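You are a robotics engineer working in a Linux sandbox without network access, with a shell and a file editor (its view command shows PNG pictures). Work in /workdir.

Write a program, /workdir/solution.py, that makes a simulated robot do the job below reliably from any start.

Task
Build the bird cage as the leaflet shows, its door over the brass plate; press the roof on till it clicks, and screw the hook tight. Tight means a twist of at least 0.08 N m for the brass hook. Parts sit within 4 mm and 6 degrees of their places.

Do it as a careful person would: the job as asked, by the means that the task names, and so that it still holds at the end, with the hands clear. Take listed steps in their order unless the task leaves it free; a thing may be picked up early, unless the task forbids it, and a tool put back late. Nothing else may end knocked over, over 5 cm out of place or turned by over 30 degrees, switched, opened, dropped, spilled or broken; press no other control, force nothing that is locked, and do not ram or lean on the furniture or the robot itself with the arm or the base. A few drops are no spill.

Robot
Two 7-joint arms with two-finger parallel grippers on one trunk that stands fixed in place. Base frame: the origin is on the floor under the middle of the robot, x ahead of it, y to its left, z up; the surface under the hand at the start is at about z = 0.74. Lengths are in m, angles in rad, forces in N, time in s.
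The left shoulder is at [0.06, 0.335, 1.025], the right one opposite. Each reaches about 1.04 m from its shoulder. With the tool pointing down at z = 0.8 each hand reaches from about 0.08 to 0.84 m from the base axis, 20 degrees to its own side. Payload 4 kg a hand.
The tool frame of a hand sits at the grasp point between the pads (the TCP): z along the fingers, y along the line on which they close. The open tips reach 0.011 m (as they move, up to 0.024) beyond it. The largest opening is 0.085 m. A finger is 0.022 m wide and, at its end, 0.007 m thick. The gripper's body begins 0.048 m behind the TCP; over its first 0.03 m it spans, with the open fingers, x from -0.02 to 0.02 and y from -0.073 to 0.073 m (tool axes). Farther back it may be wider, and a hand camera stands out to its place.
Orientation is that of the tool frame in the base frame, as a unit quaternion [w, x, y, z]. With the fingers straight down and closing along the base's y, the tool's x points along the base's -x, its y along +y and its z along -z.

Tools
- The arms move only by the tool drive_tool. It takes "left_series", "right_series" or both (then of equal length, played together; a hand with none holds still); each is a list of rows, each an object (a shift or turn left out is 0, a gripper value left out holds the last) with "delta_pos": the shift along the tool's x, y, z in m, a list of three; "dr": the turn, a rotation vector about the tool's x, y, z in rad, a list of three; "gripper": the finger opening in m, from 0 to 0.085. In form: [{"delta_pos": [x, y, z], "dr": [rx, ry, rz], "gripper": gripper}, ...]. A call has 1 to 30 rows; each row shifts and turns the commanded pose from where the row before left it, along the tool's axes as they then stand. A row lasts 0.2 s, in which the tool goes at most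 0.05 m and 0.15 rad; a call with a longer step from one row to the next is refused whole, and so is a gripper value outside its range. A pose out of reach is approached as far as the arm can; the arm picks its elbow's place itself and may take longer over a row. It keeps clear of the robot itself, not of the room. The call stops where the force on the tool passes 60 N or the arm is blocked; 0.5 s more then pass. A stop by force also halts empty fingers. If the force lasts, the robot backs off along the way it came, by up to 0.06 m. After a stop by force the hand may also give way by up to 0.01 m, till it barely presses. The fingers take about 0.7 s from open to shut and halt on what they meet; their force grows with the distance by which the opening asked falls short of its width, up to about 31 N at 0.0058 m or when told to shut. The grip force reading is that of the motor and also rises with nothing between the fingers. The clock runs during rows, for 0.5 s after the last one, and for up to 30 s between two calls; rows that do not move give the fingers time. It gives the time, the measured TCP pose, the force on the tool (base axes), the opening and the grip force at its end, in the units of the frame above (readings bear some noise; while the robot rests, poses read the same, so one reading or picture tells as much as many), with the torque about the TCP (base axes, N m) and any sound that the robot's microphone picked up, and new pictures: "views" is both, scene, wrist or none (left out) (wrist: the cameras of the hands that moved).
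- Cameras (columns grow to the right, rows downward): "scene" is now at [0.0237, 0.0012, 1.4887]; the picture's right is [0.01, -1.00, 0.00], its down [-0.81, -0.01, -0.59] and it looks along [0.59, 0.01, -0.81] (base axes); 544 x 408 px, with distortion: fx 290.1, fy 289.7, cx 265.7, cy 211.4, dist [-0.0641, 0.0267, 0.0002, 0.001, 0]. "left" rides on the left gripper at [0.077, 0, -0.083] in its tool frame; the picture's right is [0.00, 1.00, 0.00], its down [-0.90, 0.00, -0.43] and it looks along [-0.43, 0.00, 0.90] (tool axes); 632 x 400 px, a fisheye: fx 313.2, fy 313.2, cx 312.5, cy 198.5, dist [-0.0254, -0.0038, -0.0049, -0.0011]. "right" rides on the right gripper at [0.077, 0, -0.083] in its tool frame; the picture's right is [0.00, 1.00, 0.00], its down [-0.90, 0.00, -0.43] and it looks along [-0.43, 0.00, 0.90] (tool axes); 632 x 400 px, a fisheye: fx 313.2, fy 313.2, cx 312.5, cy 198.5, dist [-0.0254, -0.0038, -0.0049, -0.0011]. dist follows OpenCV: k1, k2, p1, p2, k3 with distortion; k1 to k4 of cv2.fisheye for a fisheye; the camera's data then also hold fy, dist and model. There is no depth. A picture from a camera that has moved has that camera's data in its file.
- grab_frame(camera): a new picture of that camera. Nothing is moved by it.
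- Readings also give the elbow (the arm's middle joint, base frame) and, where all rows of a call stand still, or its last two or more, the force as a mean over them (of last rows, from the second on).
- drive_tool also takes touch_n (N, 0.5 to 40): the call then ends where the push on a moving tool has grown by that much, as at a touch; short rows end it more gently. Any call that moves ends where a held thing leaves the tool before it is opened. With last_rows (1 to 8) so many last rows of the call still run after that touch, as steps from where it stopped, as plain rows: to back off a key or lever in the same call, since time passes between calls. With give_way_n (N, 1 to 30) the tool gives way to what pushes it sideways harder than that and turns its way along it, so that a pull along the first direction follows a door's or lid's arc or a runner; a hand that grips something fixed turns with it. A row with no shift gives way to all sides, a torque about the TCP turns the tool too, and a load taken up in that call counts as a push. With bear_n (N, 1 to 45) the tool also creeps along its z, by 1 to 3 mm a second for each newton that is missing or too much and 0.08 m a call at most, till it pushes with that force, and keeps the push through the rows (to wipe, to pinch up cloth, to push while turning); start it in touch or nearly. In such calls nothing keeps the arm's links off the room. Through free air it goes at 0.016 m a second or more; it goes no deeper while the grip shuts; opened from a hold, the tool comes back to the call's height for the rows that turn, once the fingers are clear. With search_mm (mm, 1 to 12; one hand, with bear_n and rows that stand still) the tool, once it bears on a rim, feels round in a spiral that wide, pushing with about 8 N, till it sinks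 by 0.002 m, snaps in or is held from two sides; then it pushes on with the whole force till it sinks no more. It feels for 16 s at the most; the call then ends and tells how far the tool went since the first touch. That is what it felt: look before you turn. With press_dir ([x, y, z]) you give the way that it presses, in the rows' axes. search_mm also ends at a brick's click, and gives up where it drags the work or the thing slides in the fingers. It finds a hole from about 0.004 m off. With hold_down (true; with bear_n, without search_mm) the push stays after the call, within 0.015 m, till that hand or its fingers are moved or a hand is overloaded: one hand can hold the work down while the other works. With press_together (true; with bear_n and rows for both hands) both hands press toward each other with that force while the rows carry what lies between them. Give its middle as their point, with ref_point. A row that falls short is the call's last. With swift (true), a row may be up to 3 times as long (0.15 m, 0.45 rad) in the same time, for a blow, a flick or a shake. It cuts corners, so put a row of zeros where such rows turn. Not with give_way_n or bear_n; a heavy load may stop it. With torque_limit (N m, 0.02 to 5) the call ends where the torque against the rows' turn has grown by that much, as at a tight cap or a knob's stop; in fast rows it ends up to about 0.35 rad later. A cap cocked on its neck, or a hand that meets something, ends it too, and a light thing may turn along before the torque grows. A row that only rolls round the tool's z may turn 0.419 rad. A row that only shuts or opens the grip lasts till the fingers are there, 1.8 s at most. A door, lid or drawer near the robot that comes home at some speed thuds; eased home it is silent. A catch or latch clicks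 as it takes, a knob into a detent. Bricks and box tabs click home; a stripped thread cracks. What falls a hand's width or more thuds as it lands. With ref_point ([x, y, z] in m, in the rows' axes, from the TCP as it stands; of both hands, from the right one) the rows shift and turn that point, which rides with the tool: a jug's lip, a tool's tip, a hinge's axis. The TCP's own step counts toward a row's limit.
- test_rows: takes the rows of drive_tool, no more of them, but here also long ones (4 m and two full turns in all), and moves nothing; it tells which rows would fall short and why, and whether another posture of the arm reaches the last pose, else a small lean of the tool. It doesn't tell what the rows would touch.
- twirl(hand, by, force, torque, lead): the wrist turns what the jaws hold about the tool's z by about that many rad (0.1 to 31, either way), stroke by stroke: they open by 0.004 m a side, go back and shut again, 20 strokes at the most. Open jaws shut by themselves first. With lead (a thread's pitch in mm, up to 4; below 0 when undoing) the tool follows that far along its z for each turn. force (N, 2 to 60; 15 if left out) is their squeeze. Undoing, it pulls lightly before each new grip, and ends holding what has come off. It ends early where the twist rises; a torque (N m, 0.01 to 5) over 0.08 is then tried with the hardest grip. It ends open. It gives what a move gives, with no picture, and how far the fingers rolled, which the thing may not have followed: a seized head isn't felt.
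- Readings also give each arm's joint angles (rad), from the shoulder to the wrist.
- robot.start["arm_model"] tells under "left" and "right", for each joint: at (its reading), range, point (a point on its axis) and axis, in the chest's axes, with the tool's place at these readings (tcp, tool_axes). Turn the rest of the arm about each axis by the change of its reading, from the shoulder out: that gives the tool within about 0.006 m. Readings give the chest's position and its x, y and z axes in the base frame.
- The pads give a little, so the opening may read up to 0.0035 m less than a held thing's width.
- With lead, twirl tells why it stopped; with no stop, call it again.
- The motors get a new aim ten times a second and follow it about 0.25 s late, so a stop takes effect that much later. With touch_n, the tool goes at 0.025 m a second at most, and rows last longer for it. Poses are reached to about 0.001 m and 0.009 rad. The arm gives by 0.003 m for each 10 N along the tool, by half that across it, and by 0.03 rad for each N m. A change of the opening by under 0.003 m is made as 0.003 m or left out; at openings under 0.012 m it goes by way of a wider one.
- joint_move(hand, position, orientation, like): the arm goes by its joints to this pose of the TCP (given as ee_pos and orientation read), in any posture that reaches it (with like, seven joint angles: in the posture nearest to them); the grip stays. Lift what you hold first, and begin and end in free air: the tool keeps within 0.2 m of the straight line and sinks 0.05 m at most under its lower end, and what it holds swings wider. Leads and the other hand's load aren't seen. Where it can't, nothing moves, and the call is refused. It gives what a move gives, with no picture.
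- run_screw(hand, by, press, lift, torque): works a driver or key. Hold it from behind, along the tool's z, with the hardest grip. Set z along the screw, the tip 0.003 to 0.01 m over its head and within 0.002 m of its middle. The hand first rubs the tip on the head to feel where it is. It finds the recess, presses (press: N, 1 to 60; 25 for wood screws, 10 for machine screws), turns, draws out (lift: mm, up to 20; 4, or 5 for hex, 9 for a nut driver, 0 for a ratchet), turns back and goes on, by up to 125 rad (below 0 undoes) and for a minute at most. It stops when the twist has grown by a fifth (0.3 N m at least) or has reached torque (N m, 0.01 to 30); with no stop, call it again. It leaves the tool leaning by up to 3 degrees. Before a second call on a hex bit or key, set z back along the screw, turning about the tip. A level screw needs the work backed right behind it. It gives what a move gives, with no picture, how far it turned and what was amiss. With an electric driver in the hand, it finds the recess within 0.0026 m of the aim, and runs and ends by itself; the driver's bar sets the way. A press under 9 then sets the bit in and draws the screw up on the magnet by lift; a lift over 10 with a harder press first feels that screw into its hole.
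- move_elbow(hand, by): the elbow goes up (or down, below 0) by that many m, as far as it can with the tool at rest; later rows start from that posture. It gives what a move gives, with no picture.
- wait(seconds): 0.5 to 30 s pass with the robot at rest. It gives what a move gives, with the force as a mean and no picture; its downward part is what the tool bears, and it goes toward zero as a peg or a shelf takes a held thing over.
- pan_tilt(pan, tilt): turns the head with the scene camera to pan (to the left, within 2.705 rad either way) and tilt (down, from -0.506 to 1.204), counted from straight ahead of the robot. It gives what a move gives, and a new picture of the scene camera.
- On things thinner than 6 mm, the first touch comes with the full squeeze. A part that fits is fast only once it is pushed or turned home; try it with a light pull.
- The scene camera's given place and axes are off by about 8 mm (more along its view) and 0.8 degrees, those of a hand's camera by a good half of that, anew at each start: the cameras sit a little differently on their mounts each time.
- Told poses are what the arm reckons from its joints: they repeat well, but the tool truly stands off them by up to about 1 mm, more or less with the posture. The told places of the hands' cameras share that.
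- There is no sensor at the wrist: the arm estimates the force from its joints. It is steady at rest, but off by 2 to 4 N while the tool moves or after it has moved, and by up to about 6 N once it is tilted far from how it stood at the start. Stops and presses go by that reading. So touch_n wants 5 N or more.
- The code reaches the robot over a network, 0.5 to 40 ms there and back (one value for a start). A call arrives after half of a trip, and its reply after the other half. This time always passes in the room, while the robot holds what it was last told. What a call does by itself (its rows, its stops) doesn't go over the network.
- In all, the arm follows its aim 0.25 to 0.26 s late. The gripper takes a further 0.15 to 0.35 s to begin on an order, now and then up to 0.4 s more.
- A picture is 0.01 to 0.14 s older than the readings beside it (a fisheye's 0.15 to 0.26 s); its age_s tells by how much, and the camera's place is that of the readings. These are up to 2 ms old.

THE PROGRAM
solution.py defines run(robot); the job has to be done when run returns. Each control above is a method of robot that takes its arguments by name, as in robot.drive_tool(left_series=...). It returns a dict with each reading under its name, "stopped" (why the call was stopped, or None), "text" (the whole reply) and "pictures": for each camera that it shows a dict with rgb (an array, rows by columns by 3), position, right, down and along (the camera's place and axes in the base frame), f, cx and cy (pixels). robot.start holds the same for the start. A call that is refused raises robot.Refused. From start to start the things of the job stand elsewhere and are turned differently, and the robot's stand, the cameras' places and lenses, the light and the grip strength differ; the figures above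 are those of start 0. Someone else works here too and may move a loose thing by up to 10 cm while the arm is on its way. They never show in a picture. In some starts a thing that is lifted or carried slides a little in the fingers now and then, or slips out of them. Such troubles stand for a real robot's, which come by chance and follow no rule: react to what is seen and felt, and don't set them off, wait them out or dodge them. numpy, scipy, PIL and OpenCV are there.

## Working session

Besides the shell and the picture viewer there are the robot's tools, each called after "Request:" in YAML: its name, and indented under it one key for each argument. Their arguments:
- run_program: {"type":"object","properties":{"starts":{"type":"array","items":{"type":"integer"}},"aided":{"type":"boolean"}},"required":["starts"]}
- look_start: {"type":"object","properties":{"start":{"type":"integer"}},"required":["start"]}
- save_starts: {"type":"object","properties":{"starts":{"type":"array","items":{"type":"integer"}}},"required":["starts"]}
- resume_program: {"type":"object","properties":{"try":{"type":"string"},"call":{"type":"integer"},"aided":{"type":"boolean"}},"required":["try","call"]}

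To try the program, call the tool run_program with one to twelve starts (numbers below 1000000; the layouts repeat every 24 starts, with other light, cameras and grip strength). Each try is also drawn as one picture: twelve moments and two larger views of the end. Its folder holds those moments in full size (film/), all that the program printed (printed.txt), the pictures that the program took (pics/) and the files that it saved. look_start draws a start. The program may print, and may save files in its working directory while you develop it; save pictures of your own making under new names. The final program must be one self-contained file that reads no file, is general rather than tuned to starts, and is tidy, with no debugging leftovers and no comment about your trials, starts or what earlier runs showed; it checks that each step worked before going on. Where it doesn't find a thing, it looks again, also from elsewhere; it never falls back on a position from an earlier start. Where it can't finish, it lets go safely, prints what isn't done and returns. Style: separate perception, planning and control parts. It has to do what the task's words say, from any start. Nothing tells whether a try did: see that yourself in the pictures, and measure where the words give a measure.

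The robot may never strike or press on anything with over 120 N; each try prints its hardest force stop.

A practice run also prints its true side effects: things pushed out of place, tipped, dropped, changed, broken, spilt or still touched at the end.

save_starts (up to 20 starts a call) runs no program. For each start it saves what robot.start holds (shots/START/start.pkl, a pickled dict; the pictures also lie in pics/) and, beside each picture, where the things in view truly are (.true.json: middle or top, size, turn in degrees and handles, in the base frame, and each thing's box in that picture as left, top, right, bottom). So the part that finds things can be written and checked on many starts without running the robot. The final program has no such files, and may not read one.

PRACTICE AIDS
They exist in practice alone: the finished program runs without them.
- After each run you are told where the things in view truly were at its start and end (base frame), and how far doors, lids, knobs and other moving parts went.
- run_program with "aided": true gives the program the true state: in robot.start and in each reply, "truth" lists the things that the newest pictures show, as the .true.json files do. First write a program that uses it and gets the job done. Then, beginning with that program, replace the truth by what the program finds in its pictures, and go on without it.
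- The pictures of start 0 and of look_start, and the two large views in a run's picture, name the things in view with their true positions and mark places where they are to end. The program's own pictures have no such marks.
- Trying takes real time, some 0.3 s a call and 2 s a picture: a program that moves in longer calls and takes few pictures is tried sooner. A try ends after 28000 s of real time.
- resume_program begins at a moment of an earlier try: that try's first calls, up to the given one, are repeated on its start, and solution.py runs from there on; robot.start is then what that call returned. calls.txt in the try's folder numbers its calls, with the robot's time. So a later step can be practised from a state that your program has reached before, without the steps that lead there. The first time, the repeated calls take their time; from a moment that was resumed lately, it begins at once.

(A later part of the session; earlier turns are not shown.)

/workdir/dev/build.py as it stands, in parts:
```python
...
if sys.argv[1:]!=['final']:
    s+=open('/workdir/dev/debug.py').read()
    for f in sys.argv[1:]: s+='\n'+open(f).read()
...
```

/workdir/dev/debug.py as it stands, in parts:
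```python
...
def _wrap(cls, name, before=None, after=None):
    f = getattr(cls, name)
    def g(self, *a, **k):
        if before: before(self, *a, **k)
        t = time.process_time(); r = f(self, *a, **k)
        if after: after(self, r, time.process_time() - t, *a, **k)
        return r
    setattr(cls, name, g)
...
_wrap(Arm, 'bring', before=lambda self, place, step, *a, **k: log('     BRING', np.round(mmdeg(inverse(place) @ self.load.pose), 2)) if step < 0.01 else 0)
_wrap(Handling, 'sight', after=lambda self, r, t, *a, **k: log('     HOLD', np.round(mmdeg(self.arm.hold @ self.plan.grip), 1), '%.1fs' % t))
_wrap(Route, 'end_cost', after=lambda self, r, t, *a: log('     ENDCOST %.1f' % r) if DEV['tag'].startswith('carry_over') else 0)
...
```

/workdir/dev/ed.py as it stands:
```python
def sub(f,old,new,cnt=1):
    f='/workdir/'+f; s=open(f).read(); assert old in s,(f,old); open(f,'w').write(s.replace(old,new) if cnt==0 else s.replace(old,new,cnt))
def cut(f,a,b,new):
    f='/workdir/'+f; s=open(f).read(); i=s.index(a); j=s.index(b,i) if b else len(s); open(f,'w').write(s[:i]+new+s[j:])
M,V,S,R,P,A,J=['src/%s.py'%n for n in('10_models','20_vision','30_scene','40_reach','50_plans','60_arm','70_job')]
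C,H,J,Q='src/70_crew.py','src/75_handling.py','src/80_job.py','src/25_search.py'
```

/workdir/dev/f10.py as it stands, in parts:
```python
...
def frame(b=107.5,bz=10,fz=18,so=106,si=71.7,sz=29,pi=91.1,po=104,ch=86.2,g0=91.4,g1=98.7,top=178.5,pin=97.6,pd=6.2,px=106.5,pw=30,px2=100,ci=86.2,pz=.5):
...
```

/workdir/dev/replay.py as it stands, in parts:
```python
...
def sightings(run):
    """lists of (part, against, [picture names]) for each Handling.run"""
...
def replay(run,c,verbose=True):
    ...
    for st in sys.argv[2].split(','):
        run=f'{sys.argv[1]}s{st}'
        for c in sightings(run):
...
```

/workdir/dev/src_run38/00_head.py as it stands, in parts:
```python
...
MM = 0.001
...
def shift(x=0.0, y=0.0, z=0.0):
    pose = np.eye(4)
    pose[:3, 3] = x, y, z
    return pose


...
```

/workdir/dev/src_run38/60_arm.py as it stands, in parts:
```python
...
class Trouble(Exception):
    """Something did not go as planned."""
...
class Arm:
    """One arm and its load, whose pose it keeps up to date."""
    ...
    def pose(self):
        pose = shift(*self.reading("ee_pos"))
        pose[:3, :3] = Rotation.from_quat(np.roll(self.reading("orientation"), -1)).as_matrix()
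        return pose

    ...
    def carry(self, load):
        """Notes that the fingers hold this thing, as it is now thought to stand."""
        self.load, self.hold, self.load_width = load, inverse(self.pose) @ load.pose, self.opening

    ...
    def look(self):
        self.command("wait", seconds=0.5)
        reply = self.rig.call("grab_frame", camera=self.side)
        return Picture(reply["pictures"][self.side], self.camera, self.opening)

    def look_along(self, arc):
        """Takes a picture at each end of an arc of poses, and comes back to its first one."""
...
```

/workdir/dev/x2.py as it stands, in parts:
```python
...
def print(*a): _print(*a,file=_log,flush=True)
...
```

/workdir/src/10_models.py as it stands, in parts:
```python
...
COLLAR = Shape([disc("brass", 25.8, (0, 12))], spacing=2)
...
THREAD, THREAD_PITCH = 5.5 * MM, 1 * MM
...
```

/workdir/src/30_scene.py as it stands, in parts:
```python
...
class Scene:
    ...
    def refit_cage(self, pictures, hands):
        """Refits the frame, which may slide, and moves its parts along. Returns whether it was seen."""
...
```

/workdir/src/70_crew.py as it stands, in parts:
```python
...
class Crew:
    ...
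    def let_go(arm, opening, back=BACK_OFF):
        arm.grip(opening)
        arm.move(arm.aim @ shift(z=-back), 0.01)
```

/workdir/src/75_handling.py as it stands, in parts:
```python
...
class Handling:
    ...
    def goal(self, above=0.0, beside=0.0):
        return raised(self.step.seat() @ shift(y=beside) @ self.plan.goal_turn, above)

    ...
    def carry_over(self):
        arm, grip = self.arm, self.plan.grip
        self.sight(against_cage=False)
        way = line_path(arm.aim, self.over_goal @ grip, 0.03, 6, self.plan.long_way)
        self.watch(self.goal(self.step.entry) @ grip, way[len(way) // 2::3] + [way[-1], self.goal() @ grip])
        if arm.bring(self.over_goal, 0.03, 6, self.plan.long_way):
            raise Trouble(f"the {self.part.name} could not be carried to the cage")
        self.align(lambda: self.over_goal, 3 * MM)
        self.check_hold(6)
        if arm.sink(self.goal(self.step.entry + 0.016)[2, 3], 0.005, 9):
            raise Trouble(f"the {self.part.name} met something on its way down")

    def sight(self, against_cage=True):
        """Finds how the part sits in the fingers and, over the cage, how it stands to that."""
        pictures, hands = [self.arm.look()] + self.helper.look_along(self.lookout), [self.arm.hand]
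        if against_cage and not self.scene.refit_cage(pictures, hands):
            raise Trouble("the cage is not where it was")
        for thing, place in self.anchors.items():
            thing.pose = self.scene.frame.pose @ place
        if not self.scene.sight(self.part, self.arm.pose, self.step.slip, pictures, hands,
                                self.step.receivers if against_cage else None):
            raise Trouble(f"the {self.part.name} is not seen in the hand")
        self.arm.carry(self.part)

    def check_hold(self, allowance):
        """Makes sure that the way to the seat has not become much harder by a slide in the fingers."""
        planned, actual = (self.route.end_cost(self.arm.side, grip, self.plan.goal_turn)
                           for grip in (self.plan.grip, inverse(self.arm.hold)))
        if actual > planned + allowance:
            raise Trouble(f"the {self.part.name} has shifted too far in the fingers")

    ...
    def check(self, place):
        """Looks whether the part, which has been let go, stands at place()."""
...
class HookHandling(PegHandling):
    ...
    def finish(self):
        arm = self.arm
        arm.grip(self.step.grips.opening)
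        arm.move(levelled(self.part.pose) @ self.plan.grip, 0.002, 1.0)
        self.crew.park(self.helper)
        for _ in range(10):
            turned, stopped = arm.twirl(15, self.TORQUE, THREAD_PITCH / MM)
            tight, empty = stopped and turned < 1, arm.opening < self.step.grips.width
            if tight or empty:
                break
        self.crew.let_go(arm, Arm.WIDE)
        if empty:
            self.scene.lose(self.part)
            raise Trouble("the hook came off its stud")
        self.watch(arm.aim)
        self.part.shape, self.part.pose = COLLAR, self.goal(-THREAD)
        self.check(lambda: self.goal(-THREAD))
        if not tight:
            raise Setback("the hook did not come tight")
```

```bash
cd /workdir && cat > /tmp/e.py <<'E'
exec(open('dev/ed.py').read())
sub(H,'''        self.crew.let_go(arm, Arm.WIDE)
        if empty:''','''        # The loose cage may have slid under the hand, so the hook is expected where the fingers turned it.
        home = shift(*(arm.pose - self.goal())[:2, 3]) @ self.goal(-THREAD)
        self.crew.let_go(arm, Arm.WIDE)
        if empty:''')
sub(H,'''        self.part.shape, self.part.pose = COLLAR, self.goal(-THREAD)
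        self.check(lambda: self.goal(-THREAD))
''','''        self.part.shape, self.part.pose = COLLAR, home
        self.check(lambda: home)
''')
cut(H,'''    def sight(self, against_cage=True):''','''    def check_hold''','''    def glance(self):
        """Finds how the part sits in the fingers, if the hand's own camera can make it out."""
        arm = self.arm
        self.scene.sight(self.part, arm.pose, self.step.slip, [arm.look()], [arm.hand])
        arm.carry(self.part)

    def sight(self):
        """Finds how the part sits in the fingers and how it stands to the cage."""
        pictures, hands = [self.arm.look()] + self.helper.look_along(self.lookout), [self.arm.hand]
        if not self.scene.refit_cage(pictures, hands):
            raise Trouble("the cage is not where it was")
        for thing, place in self.anchors.items():
            thing.pose = self.scene.frame.pose @ place
        if not self.scene.sight(self.part, self.arm.pose, self.step.slip, pictures, hands, self.step.receivers):
            raise Trouble(f"the {self.part.name} is not seen in the hand")
        self.arm.carry(self.part)

''')
sub(H,'self.sight(against_cage=False)','self.glance()')
sub('dev/debug.py',"_wrap(Handling, 'sight', after","for _n in ('sight', 'glance'): _wrap(Handling, _n, after")
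E
python3 /tmp/e.py; cd dev; cat > /tmp/pert.py <<'E'
def SIGHT(s,step,part,tool,Ps,hand,against,memo):
    if not memo: memo[1]=1; part.pose=part.pose@shift(x=float(os.environ['OFF'])*MM)
    if len(memo)>2: return True
    if against: memo[len(memo)+1]=1
    return s.sight(part,tool,step.slip,Ps,hand,step.receivers if against else None)
E
cat > rp2.py <<'E'
from replay import *
exec(open('/tmp/pert.py').read())
for st in sys.argv[2].split(','):
    run=f'{sys.argv[1]}s{st}'
    for c in sightings(run):
        if 'grille' in c['part']:
            c['seq']=c['seq'][:3]; out=[]
            for off in (0,-10,16,-22,30):
                os.environ['OFF']=str(off); r=replay(run,c,False); out.append(r[:,0]+off)
            out=np.array(out); print(run,'%-18s'%c['part'],' | '.join(' '.join('%5.1f'%v for v in o-out[0]) for o in out[1:]),flush=True)
E
(OMP_NUM_THREADS=1 timeout 570 python3 rp2.py 39 72,73,74 & OMP_NUM_THREADS=1 timeout 570 python3 rp2.py 39 79,81,83; wait) | sort
```

```text
39s72 back grille        -10.0 -10.0 -10.0 |  16.0  16.0  16.0 | -22.0 -22.0 -22.0 |  30.0  30.0  30.0
39s72 first side grille  -10.0 -10.0 -10.0 |  16.0  16.0  16.0 | -22.0 -22.0 -22.0 |  30.0  30.0  30.0
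39s72 front grille       -10.0 -10.0 -10.0 |  16.0  16.0  16.0 | -22.0 -22.0 -22.0 |  30.0  30.0  30.0
39s72 second side grille -10.0 -10.0 -10.0 |  16.0  16.0  16.0 | -22.0 -22.0 -22.0 |  30.0  30.0  30.0
39s73 back grille        -10.0 -10.0 -10.0 |  16.0  16.0  16.0 | -22.0 -22.0 -22.0 |  30.0  30.0  30.0
39s73 first side grille  -10.0 -10.0 -10.0 |  16.0  16.0  16.0 | -22.0 -22.0 -22.0 |  30.0  30.0  30.0
39s73 front grille       -10.0 -10.0 -10.0 |  16.0  16.0  16.0 | -22.0 -22.0 -22.0 |  30.0  30.0  30.0
39s73 second side grille -10.0 -10.0 -10.0 |  16.0  16.0  16.0 | -22.0 -22.0 -22.0 |  30.0  30.0  30.0
39s74 back grille        -10.0 -10.0 -10.0 |  16.0  16.0  16.0 | -22.0 -22.0 -22.0 |  30.0  30.0  30.0
39s74 first side grille  -10.0 -10.0 -10.0 |  16.0  16.0  16.0 | -22.0 -22.0 -22.0 |  30.0  30.0  30.0
39s74 front grille       -10.0 -10.0 -10.0 |  16.0  16.0  16.0 | -22.0 -22.0 -22.0 |  30.0  30.0  30.0
39s74 second side grille -10.0 -10.0 -10.0 |  16.0  16.0  16.0 | -22.0 -22.0 -22.0 |  30.0  30.0  30.0
39s79 back grille        -10.0 -10.0 -10.0 |  16.0  16.0  16.0 | -22.0 -22.0 -22.0 |  30.0  30.0  30.0
39s79 first side grille  -10.0 -10.0 -10.0 |  16.0  16.0  16.0 | -22.0 -22.0 -22.0 |  30.0  30.0  30.0
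39s79 front grille       -10.0 -10.0 -10.0 |  16.0  16.0  16.0 | -22.0 -22.0 -22.0 |  30.0  30.0  30.0
39s79 second side grille -10.0 -10.0 -10.0 |  16.0  16.0  16.0 | -22.0 -22.0 -22.0 |  30.0  30.0  30.0
39s81 back grille        -10.0 -10.0 -10.0 |  16.0  16.0  16.0 | -22.0 -22.0 -22.0 |  30.0  30.0  30.0
39s81 first side grille  -10.0 -10.0 -10.0 |  16.0  16.0  16.0 | -22.0 -22.0 -22.0 |  30.0  30.0  30.0
39s81 front grille       -10.0 -10.0 -10.0 |  16.0  16.0  16.0 | -22.0 -22.0 -22.0 |  30.0  30.0  30.0
39s81 second side grille -10.0 -10.0 -10.0 |  16.0  16.0  16.0 | -22.0 -22.0 -22.0 |  30.0  30.0  30.0
39s83 back grille        -10.0 -10.0 -10.0 |  16.0  16.0  16.0 | -22.0 -22.0 -22.0 |  30.0  30.0  30.0
39s83 first side grille  -10.0 -10.0 -10.0 |  16.0  16.0  16.0 | -22.0 -22.0 -22.0 |  30.0  30.0  30.0
39s83 front grille       -10.0 -10.0 -10.0 |  16.0  16.0  16.0 | -22.0 -22.0 -22.0 |  30.0  30.0  30.0
39s83 second side grille -10.0 -10.0 -10.0 |  16.0  16.0  16.0 | -22.0 -22.0 -22.0 |  30.0  30.0  30.0
```

```bash
cd /workdir/dev && sed -i "s|^exec(open('/tmp/pert.py').read())|exec(open('/tmp/pert.py').read()); sys.modules['replay'].SIGHT=SIGHT|" rp2.py && (OMP_NUM_THREADS=1 timeout 570 python3 rp2.py 39 72,73,74 & OMP_NUM_THREADS=1 timeout 570 python3 rp2.py 39 79,81,83; wait) | sort
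```

```text
39s72 back grille         -7.0 -10.1 -10.0 |  14.2  16.0  16.0 | -21.2 -22.0 -22.0 |  29.3  30.0  30.0
39s72 first side grille  -19.7 -10.1 -10.0 |  31.2  16.0  16.0 | -43.7 -22.1 -22.0 |  32.5  30.0  30.0
39s72 front grille       -23.9 -10.1 -10.0 |  10.8  16.0  16.0 | -46.5 -22.1 -22.0 |  56.6  29.9  30.0
39s72 second side grille -19.3 -10.1 -10.0 |  33.4  16.0  16.0 | -29.8 -22.1 -22.0 |  47.0  30.0  30.0
39s73 back grille         -8.7 -10.0 -10.0 |  13.2  16.0  16.0 | -22.7 -22.5 -22.0 |  29.4  30.0  30.0
39s73 first side grille  -19.6 -10.0 -10.0 |  33.2  16.0  16.0 | -44.2 -22.0 -22.0 |  66.7  30.1  30.0
39s73 front grille       -18.8 -10.1 -10.0 |  41.8  15.8  16.0 | -43.5 -22.0 -22.0 |  31.1  30.0  30.0
39s73 second side grille -19.8 -17.4 -10.0 |  30.2  16.0  16.0 | -35.1 -29.4 -22.1 |  60.5  30.0  30.0
39s74 back grille         -7.0 -10.0 -10.0 |  15.5  16.0  16.0 | -21.4 -22.0 -22.0 |  63.7  29.9  30.0
39s74 first side grille  -19.1 -10.1 -10.0 |  17.4  16.0  16.0 | -44.0 -22.0 -22.0 |  32.3  30.0  30.0
39s74 front grille        -8.7  -9.9 -10.0 |  16.1  15.9  16.0 | -20.5 -22.1 -22.0 |  30.2  30.0  30.0
39s74 second side grille -21.9 -10.1 -10.0 |  29.9  16.0  16.0 | -31.4 -22.0 -22.0 |  58.6  30.0  30.0
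39s79 back grille         -8.7 -10.0 -10.0 |  14.6  16.0  16.0 | -23.7 -22.0 -22.0 |  27.7  30.0  30.0
39s79 first side grille  -11.2 -10.2 -10.1 |  17.1  16.0  16.0 | -25.7 -22.2 -22.0 |  30.6  30.0  30.0
39s79 front grille        -9.9 -10.0 -10.0 |  16.8  16.0  16.0 | -23.7 -22.0 -22.0 |  30.5  30.0  30.0
39s79 second side grille -21.9 -10.0 -10.0 |  29.8  16.0  16.0 | -34.7 -22.0 -22.0 |  57.7  30.0  30.0
39s81 back grille         -9.0 -10.0 -10.0 |  14.7  15.9  16.0 | -22.0 -22.2 -22.0 |  22.6  30.1  30.0
39s81 first side grille   -9.0 -10.0 -10.0 |  17.2  16.0  16.0 | -42.1 -22.0 -22.0 |  30.8  30.0  30.0
39s81 front grille       -12.8 -10.1 -10.0 |  16.0  16.0  16.0 | -25.4 -22.1 -22.0 |  34.6  30.0  30.0
39s81 second side grille -21.5 -10.1 -10.0 |  30.8  26.1  16.1 | -21.1 -22.0 -22.0 |  59.8  29.9  30.0
39s83 back grille         -8.8 -10.0 -10.0 |  12.9  16.0  16.0 | -21.9 -22.0 -22.0 |  22.1  30.0  30.0
39s83 first side grille  -20.1 -19.7 -19.5 |  19.2  16.2  16.0 | -45.1 -21.8 -22.0 |  31.1  30.3  30.0
39s83 front grille       -15.6 -10.0 -10.0 |  15.8  16.1  16.0 | -27.0 -22.0 -22.0 |  30.1  30.0  30.0
39s83 second side grille -21.3 -17.5 -17.9 |  29.9  16.0  16.0 | -35.7 -22.1 -22.0 |  58.5  30.2  30.0
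```

```bash
cd /workdir && ls && ls src dev | head -100 && wc -l src/*.py
```

```text
dev
pics
runs
shots
solution.py
src
start0
tab.py
dev:
_st.py
_w.py
a.py
aid.py
b1.py
b2.py
b3.py
ba.py
build.py
c1.py
c2.py
cal0.pkl
cams0.pkl
d1.py
d2.py
d3.py
d4.py
d5.py
d6.py
debug.py
e1.py
e10.py
e11.py
e12.py
e13.py
e14.py
e15.py
e2.py
e3.py
e4.py
e5.py
e6.py
e7.py
e8.py
e9.py
ed.py
f1.py
f10.py
f11.py
f12.py
f13.py
f2.py
f3.py
f4.py
f5.py
f6.py
f7.py
f8.py
f9.py
fallen_34s0.pkl
fallen_34s1.pkl
fallen_34s2.pkl
fallen_34s3.pkl
fallen_34s5.pkl
fallen_34s6.pkl
fallen_34s7.pkl
fallen_34s8.pkl
g1.py
kin.py
lg.sh
lib.py
lint.py
meas.py
mkres.py
ov.py
p1.py
p2.py
p3.py
pz.py
pz2.py
rc2.py
rc3.py
rd.py
recheck.py
replay.py
res.py
rp2.py
s1.py
s2.py
s3.py
s4.py
s5.py
sl.py
sl2.py
sol_28.py
src_ctx10
src_ctx4
src_ctx9
src_run36
src_run37
src_run38
stats.py
sum.sh
sup.py
t1.py
t2.py
t3.py
t4.py
t5.py
    98 src/00_head.py
   284 src/10_models.py
   328 src/20_vision.py
   174 src/25_search.py
   244 src/30_scene.py
   101 src/40_reach.py
   386 src/50_plans.py
   185 src/60_arm.py
   198 src/70_crew.py
   292 src/75_handling.py
   153 src/80_job.py
  2443 total
```

```bash
cd /workdir && cat src/30_scene.py
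```

```text
# ======================================================================================
# Perception: the things on the table
# ======================================================================================

ROUGH = spread(7, 7, 0, 0, 0, 4)
FINE = spread(2, 2, 0, 0, 0, 1.2)
LOOSE = spread(1.5, 1.5, 1.5, 1.2, 1.2, 1.2)        # more play than this marks a way in which a part can slip
POOR_FIT, GOOD_FIT, SURE_FIT = 0.25, 0.4, 0.6      # shares of a thing's edges that are found
# Guesses at a part's slide in the fingers: how far down (mm), the widening of its play, the reach of the
# search (pixels) and the support needed.
SLIDES = [(0, 1, 14, POOR_FIT), (0, 2.5, 22, GOOD_FIT), (7, 2, 18, GOOD_FIT), (15, 2, 18, GOOD_FIT)]
SIDE_SLIDES = (-14, 14, -28, 28)    # further guesses for a grille, along its rails (mm)
# A long part's sides fit wherever it has crept along them, so it is tried at steps along its length:
# how many to either side, and by how many edge points such a fit has to beat the one in place.
CREEP_STEP = 8 * MM
CREEP = {PERCH: (8, 0), DOOR: (2, 12), SIDE_GRILLE: (4, 12), BACK_GRILLE: (4, 12), FRONT_GRILLE: (4, 12)}

# The yaws at which each shape is sought, counted from its last one.
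YAWS = {FRAME: range(-44, 45, 4), PAN: range(-45, 45, 5), ROOF: range(-44, 45, 4), RACK: range(-180, 180, 4),
        PERCH_HOLDER: range(-90, 90, 5), DOOR_HOLDER: range(-180, 180, 6), CUP: [0]}


def arm_errors(pictures):
    return {picture: ARM_ERROR for picture in pictures}


def nearest(pictures, pose, count):
    return sorted(pictures, key=lambda picture: np.linalg.norm((picture.view - pose)[:2, 3]))[:count]


class Scene:
    """All things of the job, as last seen."""

    def __init__(self):
        self.frame = Thing("cage frame", FRAME)
        self.pan = Thing("floor pan", PAN)
        self.rack = Thing("grille rack", RACK)
        self.front = Thing("front grille", FRONT_GRILLE)
        self.sides = [Thing(f"{which} side grille", SIDE_GRILLE) for which in ("first", "second")]
        self.back = Thing("back grille", BACK_GRILLE)
        self.cups = [Thing(f"{which} seed cup", CUP) for which in ("first", "second")]
        self.perch = Thing("perch", PERCH)
        self.perch_holder = Thing("perch holder", PERCH_HOLDER)
        self.door = Thing("sliding door", DOOR)
        self.door_holder = Thing("door holder", DOOR_HOLDER)
        self.roof = Thing("roof", ROOF)
        self.hook = Thing("hook", HOOK)
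        self.table = Thing("table", TABLE, np.eye(4))
        self.grilles = [self.front, *self.sides, self.back]
        self.things = [self.frame, self.pan, self.roof, self.rack, *self.grilles, self.perch_holder, self.perch,
                       self.door_holder, self.door, self.hook, *self.cups]
        # The holder that each part comes in, and its place there.
        self.homes = {self.perch: (self.perch_holder, shift(z=0.032)),
                      self.door: (self.door_holder, shift(-0.025, 0, SHELF)),
                      self.hook: (self.door_holder, shift(0.045, 0, SHELF) @ turn("z", 90)),
                      **{part: (self.rack, shift(0, slot, SHELF)) for part, slot in zip(self.grilles, SLOTS)}}
        for part, (_, place) in self.homes.items():
            part.pose = NOWHERE @ place
        self.fallen = {}        # the parts that may lie any way up, and the poses from which they fell
        # The parts that each holder has in it, and how far they may shift there.
        self.holders = {self.frame: [], self.rack: list(self.grilles), self.perch_holder: [self.perch],
                        self.door_holder: [self.door, self.hook]}
        self.slack = {self.frame: spread(1, 1, 0, 0, 0, 1), self.rack: spread(4, 0.6, 0, 1.2, 0, 0.3),
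                      self.perch_holder: spread(4, 0.7, 0, 0, 0, 0.5), self.door_holder: spread(2, 1, 0, 1.5, 0, 2)}

    def company(self, thing):
        """The thing with its holder and all else that is in that holder, the holder first."""
        for holder, parts in self.holders.items():
            if thing is holder or thing in parts:
                return [holder, *parts]
        return [thing]

    def take_out(self, part):
        """Notes that a part is on its own, at a known pose."""
        self.fallen.pop(part, None)
        for parts in self.holders.values():
            if part in parts:
                parts.remove(part)

    def put_in(self, part, holder):
        self.take_out(part)
        if holder is not part:
            self.holders[holder].append(part)

    def lose(self, part):
        """Notes that a part has to be searched for, any way up."""
        start = self.fallen.get(part, part.pose)
        self.take_out(part)
        self.fallen[part], part.pose = start, NOWHERE

    def scenery(self, without=()):
        return [thing for thing in self.things + [self.table] if thing not in without]

    def adjust(self, members, pictures, play, enough=GOOD_FIT):
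        """Refits things that stand together. Returns whether they were seen there."""
        start = levelled(members[0].pose)
        group, options = Group(members, start), []
        steps, margin = CREEP.get(members[0].shape, (0, 0))
        for step in range(-steps, steps + 1):
            group.pose = start @ shift(x=step * CREEP_STEP)
            fit = Fit(pictures, [group], self.scenery(members), {group: play, **arm_errors(pictures)}).search().refine()
            merit = fit.surplus(group) - abs(step) - margin * (step != 0)
            options.append((merit, fit.best_support(group), group.pose))
        _, support, group.pose = max(options, key=lambda option: option[0])
        if support > enough:
            group.commit()
        return support > enough

    def settle(self, holder, pictures):
        """Refits a holder's parts one by one, then the holder. Returns those of them that were seen."""
        plays = {**{part: self.slack[holder] for part in self.holders[holder]}, holder: FINE}
        return [thing for thing, play in plays.items() if self.adjust([thing], pictures, play)]

    def relocate(self, thing, pictures, play):
        """Refits a thing near where it was; one in a holder with that holder first. Returns whether it was seen."""
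        members = self.company(thing)
        if len(members) == 1:
            return self.adjust(members, pictures, play)
        return self.adjust(members, pictures, play, POOR_FIT) and thing in self.settle(members[0], pictures)

    def upright_places(self, thing, pictures, count):
        members = self.company(thing)
        yaws = np.add(YAWS[thing.shape], yaw_of(thing.pose))
        places = Chart(pictures, self.scenery(members)).places(Group(members, thing.pose).shape, yaws)
        return list(itertools.islice(places, count))

    def find(self, thing, pictures):
        """Searches the table for a thing, with all that it holds. Returns those of them that were found."""
        members = self.company(thing)
        group, scenery = Group(members, thing.pose), self.scenery(members)
        best, found = SURE_FIT if len(members) == 1 else GOOD_FIT, None
        for group.pose in [thing.pose] + self.upright_places(thing, pictures, 5):
            near = nearest(pictures, group.pose, 2)
            fit = Fit(near, [group], scenery, {group: ROUGH, **arm_errors(near)}).search().refine()
            if fit.support(group) > best and thing.shape.room_among(group.pose, scenery) > -4 * MM:
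                best, found = fit.support(group), (group.pose, near)
        if found is None:
            return []
        group.pose, near = found
        group.commit()
        return members if len(members) == 1 or thing is self.frame else self.settle(thing, near)

    def find_fallen(self, part, pictures):
        """Puts a part that may lie any way up at the pose that suits the pictures best. Returns whether it is sure."""
        shape, scenery = part.shape, self.scenery([part])

        def refit(pose, play, count):
            part.pose = pose
            group = Group([part], pose @ shift(*shape.middle))
            near = nearest(pictures, group.pose, count)
            fit = Fit(near, [group], scenery, {group: play, **arm_errors(near)}).search().refine()
            group.commit()
            sunk = min(shape.room_among(part.pose, scenery), 0)
            # A grille looks much alike from both sides, but it seldom spins round as it falls.
            spun = part in self.grilles and part.pose[:3, 0] @ self.fallen[part][:3, 0] < 0
            return fit.surplus(group) * math.exp(-(sunk / 0.008) ** 2 - 0.2 * spun), part.pose

        part.pose = NOWHERE
        poses = [pose for pose in Strays(shape, pictures, scenery).places() if shape is not PAN or tilt_of(pose) < 90]
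        poses.append(self.fallen[part])
        if part in self.homes:
            poses.append(self.homes[part][0].pose @ self.homes[part][1])
        else:
            poses += self.upright_places(part, pictures, 3)
        swing = min(1 + 5 * MM / np.linalg.norm(shape.middle - shape.low) / DEG, 12)
        for play, count in ((spread(4, 4, 4, swing, swing, swing), 4), (spread(2, 2, 2, 3, 3, 3), 8)):
            merits, poses = zip(*sorted((refit(pose, play, count) for pose in poses), key=lambda pair: -pair[0])[:8])
        afloat = shape.bounds(poses[0])[0][2] - TABLE_Z
        part.pose = raised(poses[0], -afloat if afloat < 4 * MM else 0)
        if shape is PERCH:
            part.pose = part.pose @ turn("x", math.atan2(-part.pose[2, 1], part.pose[2, 2]) / DEG)
        in_rack = inverse(self.rack.pose) @ part.pose
        on_shelf = (abs(in_rack[:3, 3] - (0, 0, SHELF)) < (0.03, 0.1, 0.005)).all()
        if part in self.grilles and on_shelf and tilt_of(in_rack) < 6:
            self.put_in(part, self.rack)
        return merits[0] > 3.5

    def take_stock(self, pictures):
        """Finds everything anew. Returns the things that are not seen."""
        seen = []
        for thing in self.things:
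            if thing is self.company(thing)[0] and thing.shape in YAWS and thing not in self.fallen:
                seen += self.find(thing, pictures)
        return [thing for thing in self.things if thing not in seen]

    def face_plate(self, pictures):
        """Turns the frame's pose so that its brass plate lies where the most brass is seen."""
        def brass(pose, picture):
            pixels, inside = picture.project(apply(pose, PLATE))
            tones = picture.tones(picture.sample(pixels[None]))[0]
            return np.mean(inside * likeness(tones, COLOURS[MATERIAL["brass"]]))

        self.frame.pose = max((self.frame.pose @ turn("z", yaw) for yaw in QUARTERS),
                              key=lambda pose: sum(brass(pose, picture) ** 2 for picture in pictures))

    @staticmethod
    def calibrate_on_pads(pictures):
        """Fits the hand cameras' mounting errors to the finger pads."""
        for camera in {picture.camera: None for picture in pictures}:
            own = [picture for picture in pictures if picture.camera is camera]
            camera.pose = np.eye(4)
            Fit(own, [], [], {camera: MOUNT_ERROR}, fingers=True).search(40).search(24).search(10).refine()

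    def calibrate_on_frame(self, pictures):
        """Fits the mounting errors to the pads and the frame at once. Returns whether all pictures agree."""
        Fit(pictures, [self.frame], self.scenery(), {self.frame: ROUGH}).search().refine()
        free = {self.frame: ROUGH, **{picture.camera: MOUNT_ERROR for picture in pictures}, **arm_errors(pictures)}
        fit = Fit(pictures, [self.frame], self.scenery(), free, fingers=True).refine((3, 2, 1.5)).refine()
        return all(fit.support(self.frame, picture) > GOOD_FIT for picture in pictures)

    def refit_cage(self, pictures, hands):
        """Refits the frame, which may slide, and moves its parts along. Returns whether it was seen."""
        cage = Group(self.company(self.frame), self.frame.pose)
        free = {self.frame: FINE, **arm_errors(pictures)}
        seen = Fit(pictures, [self.frame], self.scenery() + hands, free).search().refine().best_support(self.frame)
        if seen > POOR_FIT:
            cage.pose = self.frame.pose
        cage.commit()
        return seen > POOR_FIT

    def sight(self, part, pivot, play, pictures, hands, receivers=None):
        """Fits a part that may have moved about pivot. Returns whether it was seen.

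        With receivers (the parts that it goes into, with their play) it is fitted against the cage.
        """
        held = Group([part], pivot)
        cage = {} if receivers is None else {self.frame: 0 * FINE, **receivers}
        guesses = [(raised(pivot, -sag * MM), *search) for sag, *search in SLIDES]
        if part in self.grilles:
            guesses += [(shift(*part.pose[:3, 0] * along * MM) @ pivot, 2, 18, GOOD_FIT) for along in SIDE_SLIDES]
        best, found = -1, None
        for held.pose, widening, reach, enough in guesses:
            free = {held: play * np.where(play > LOOSE, widening, 1), **arm_errors(pictures), **cage}
            fit = Fit(pictures, [held, *cage], self.scenery([part]) + hands, free).search(reach).refine()
            if fit.best_support(held) > enough and fit.support(held) > best + 0.07:
                best, found = fit.support(held), held.pose
            if best > 0.7:
                break
        if found is not None:
            held.pose = found
            held.commit()
        return found is not None
```

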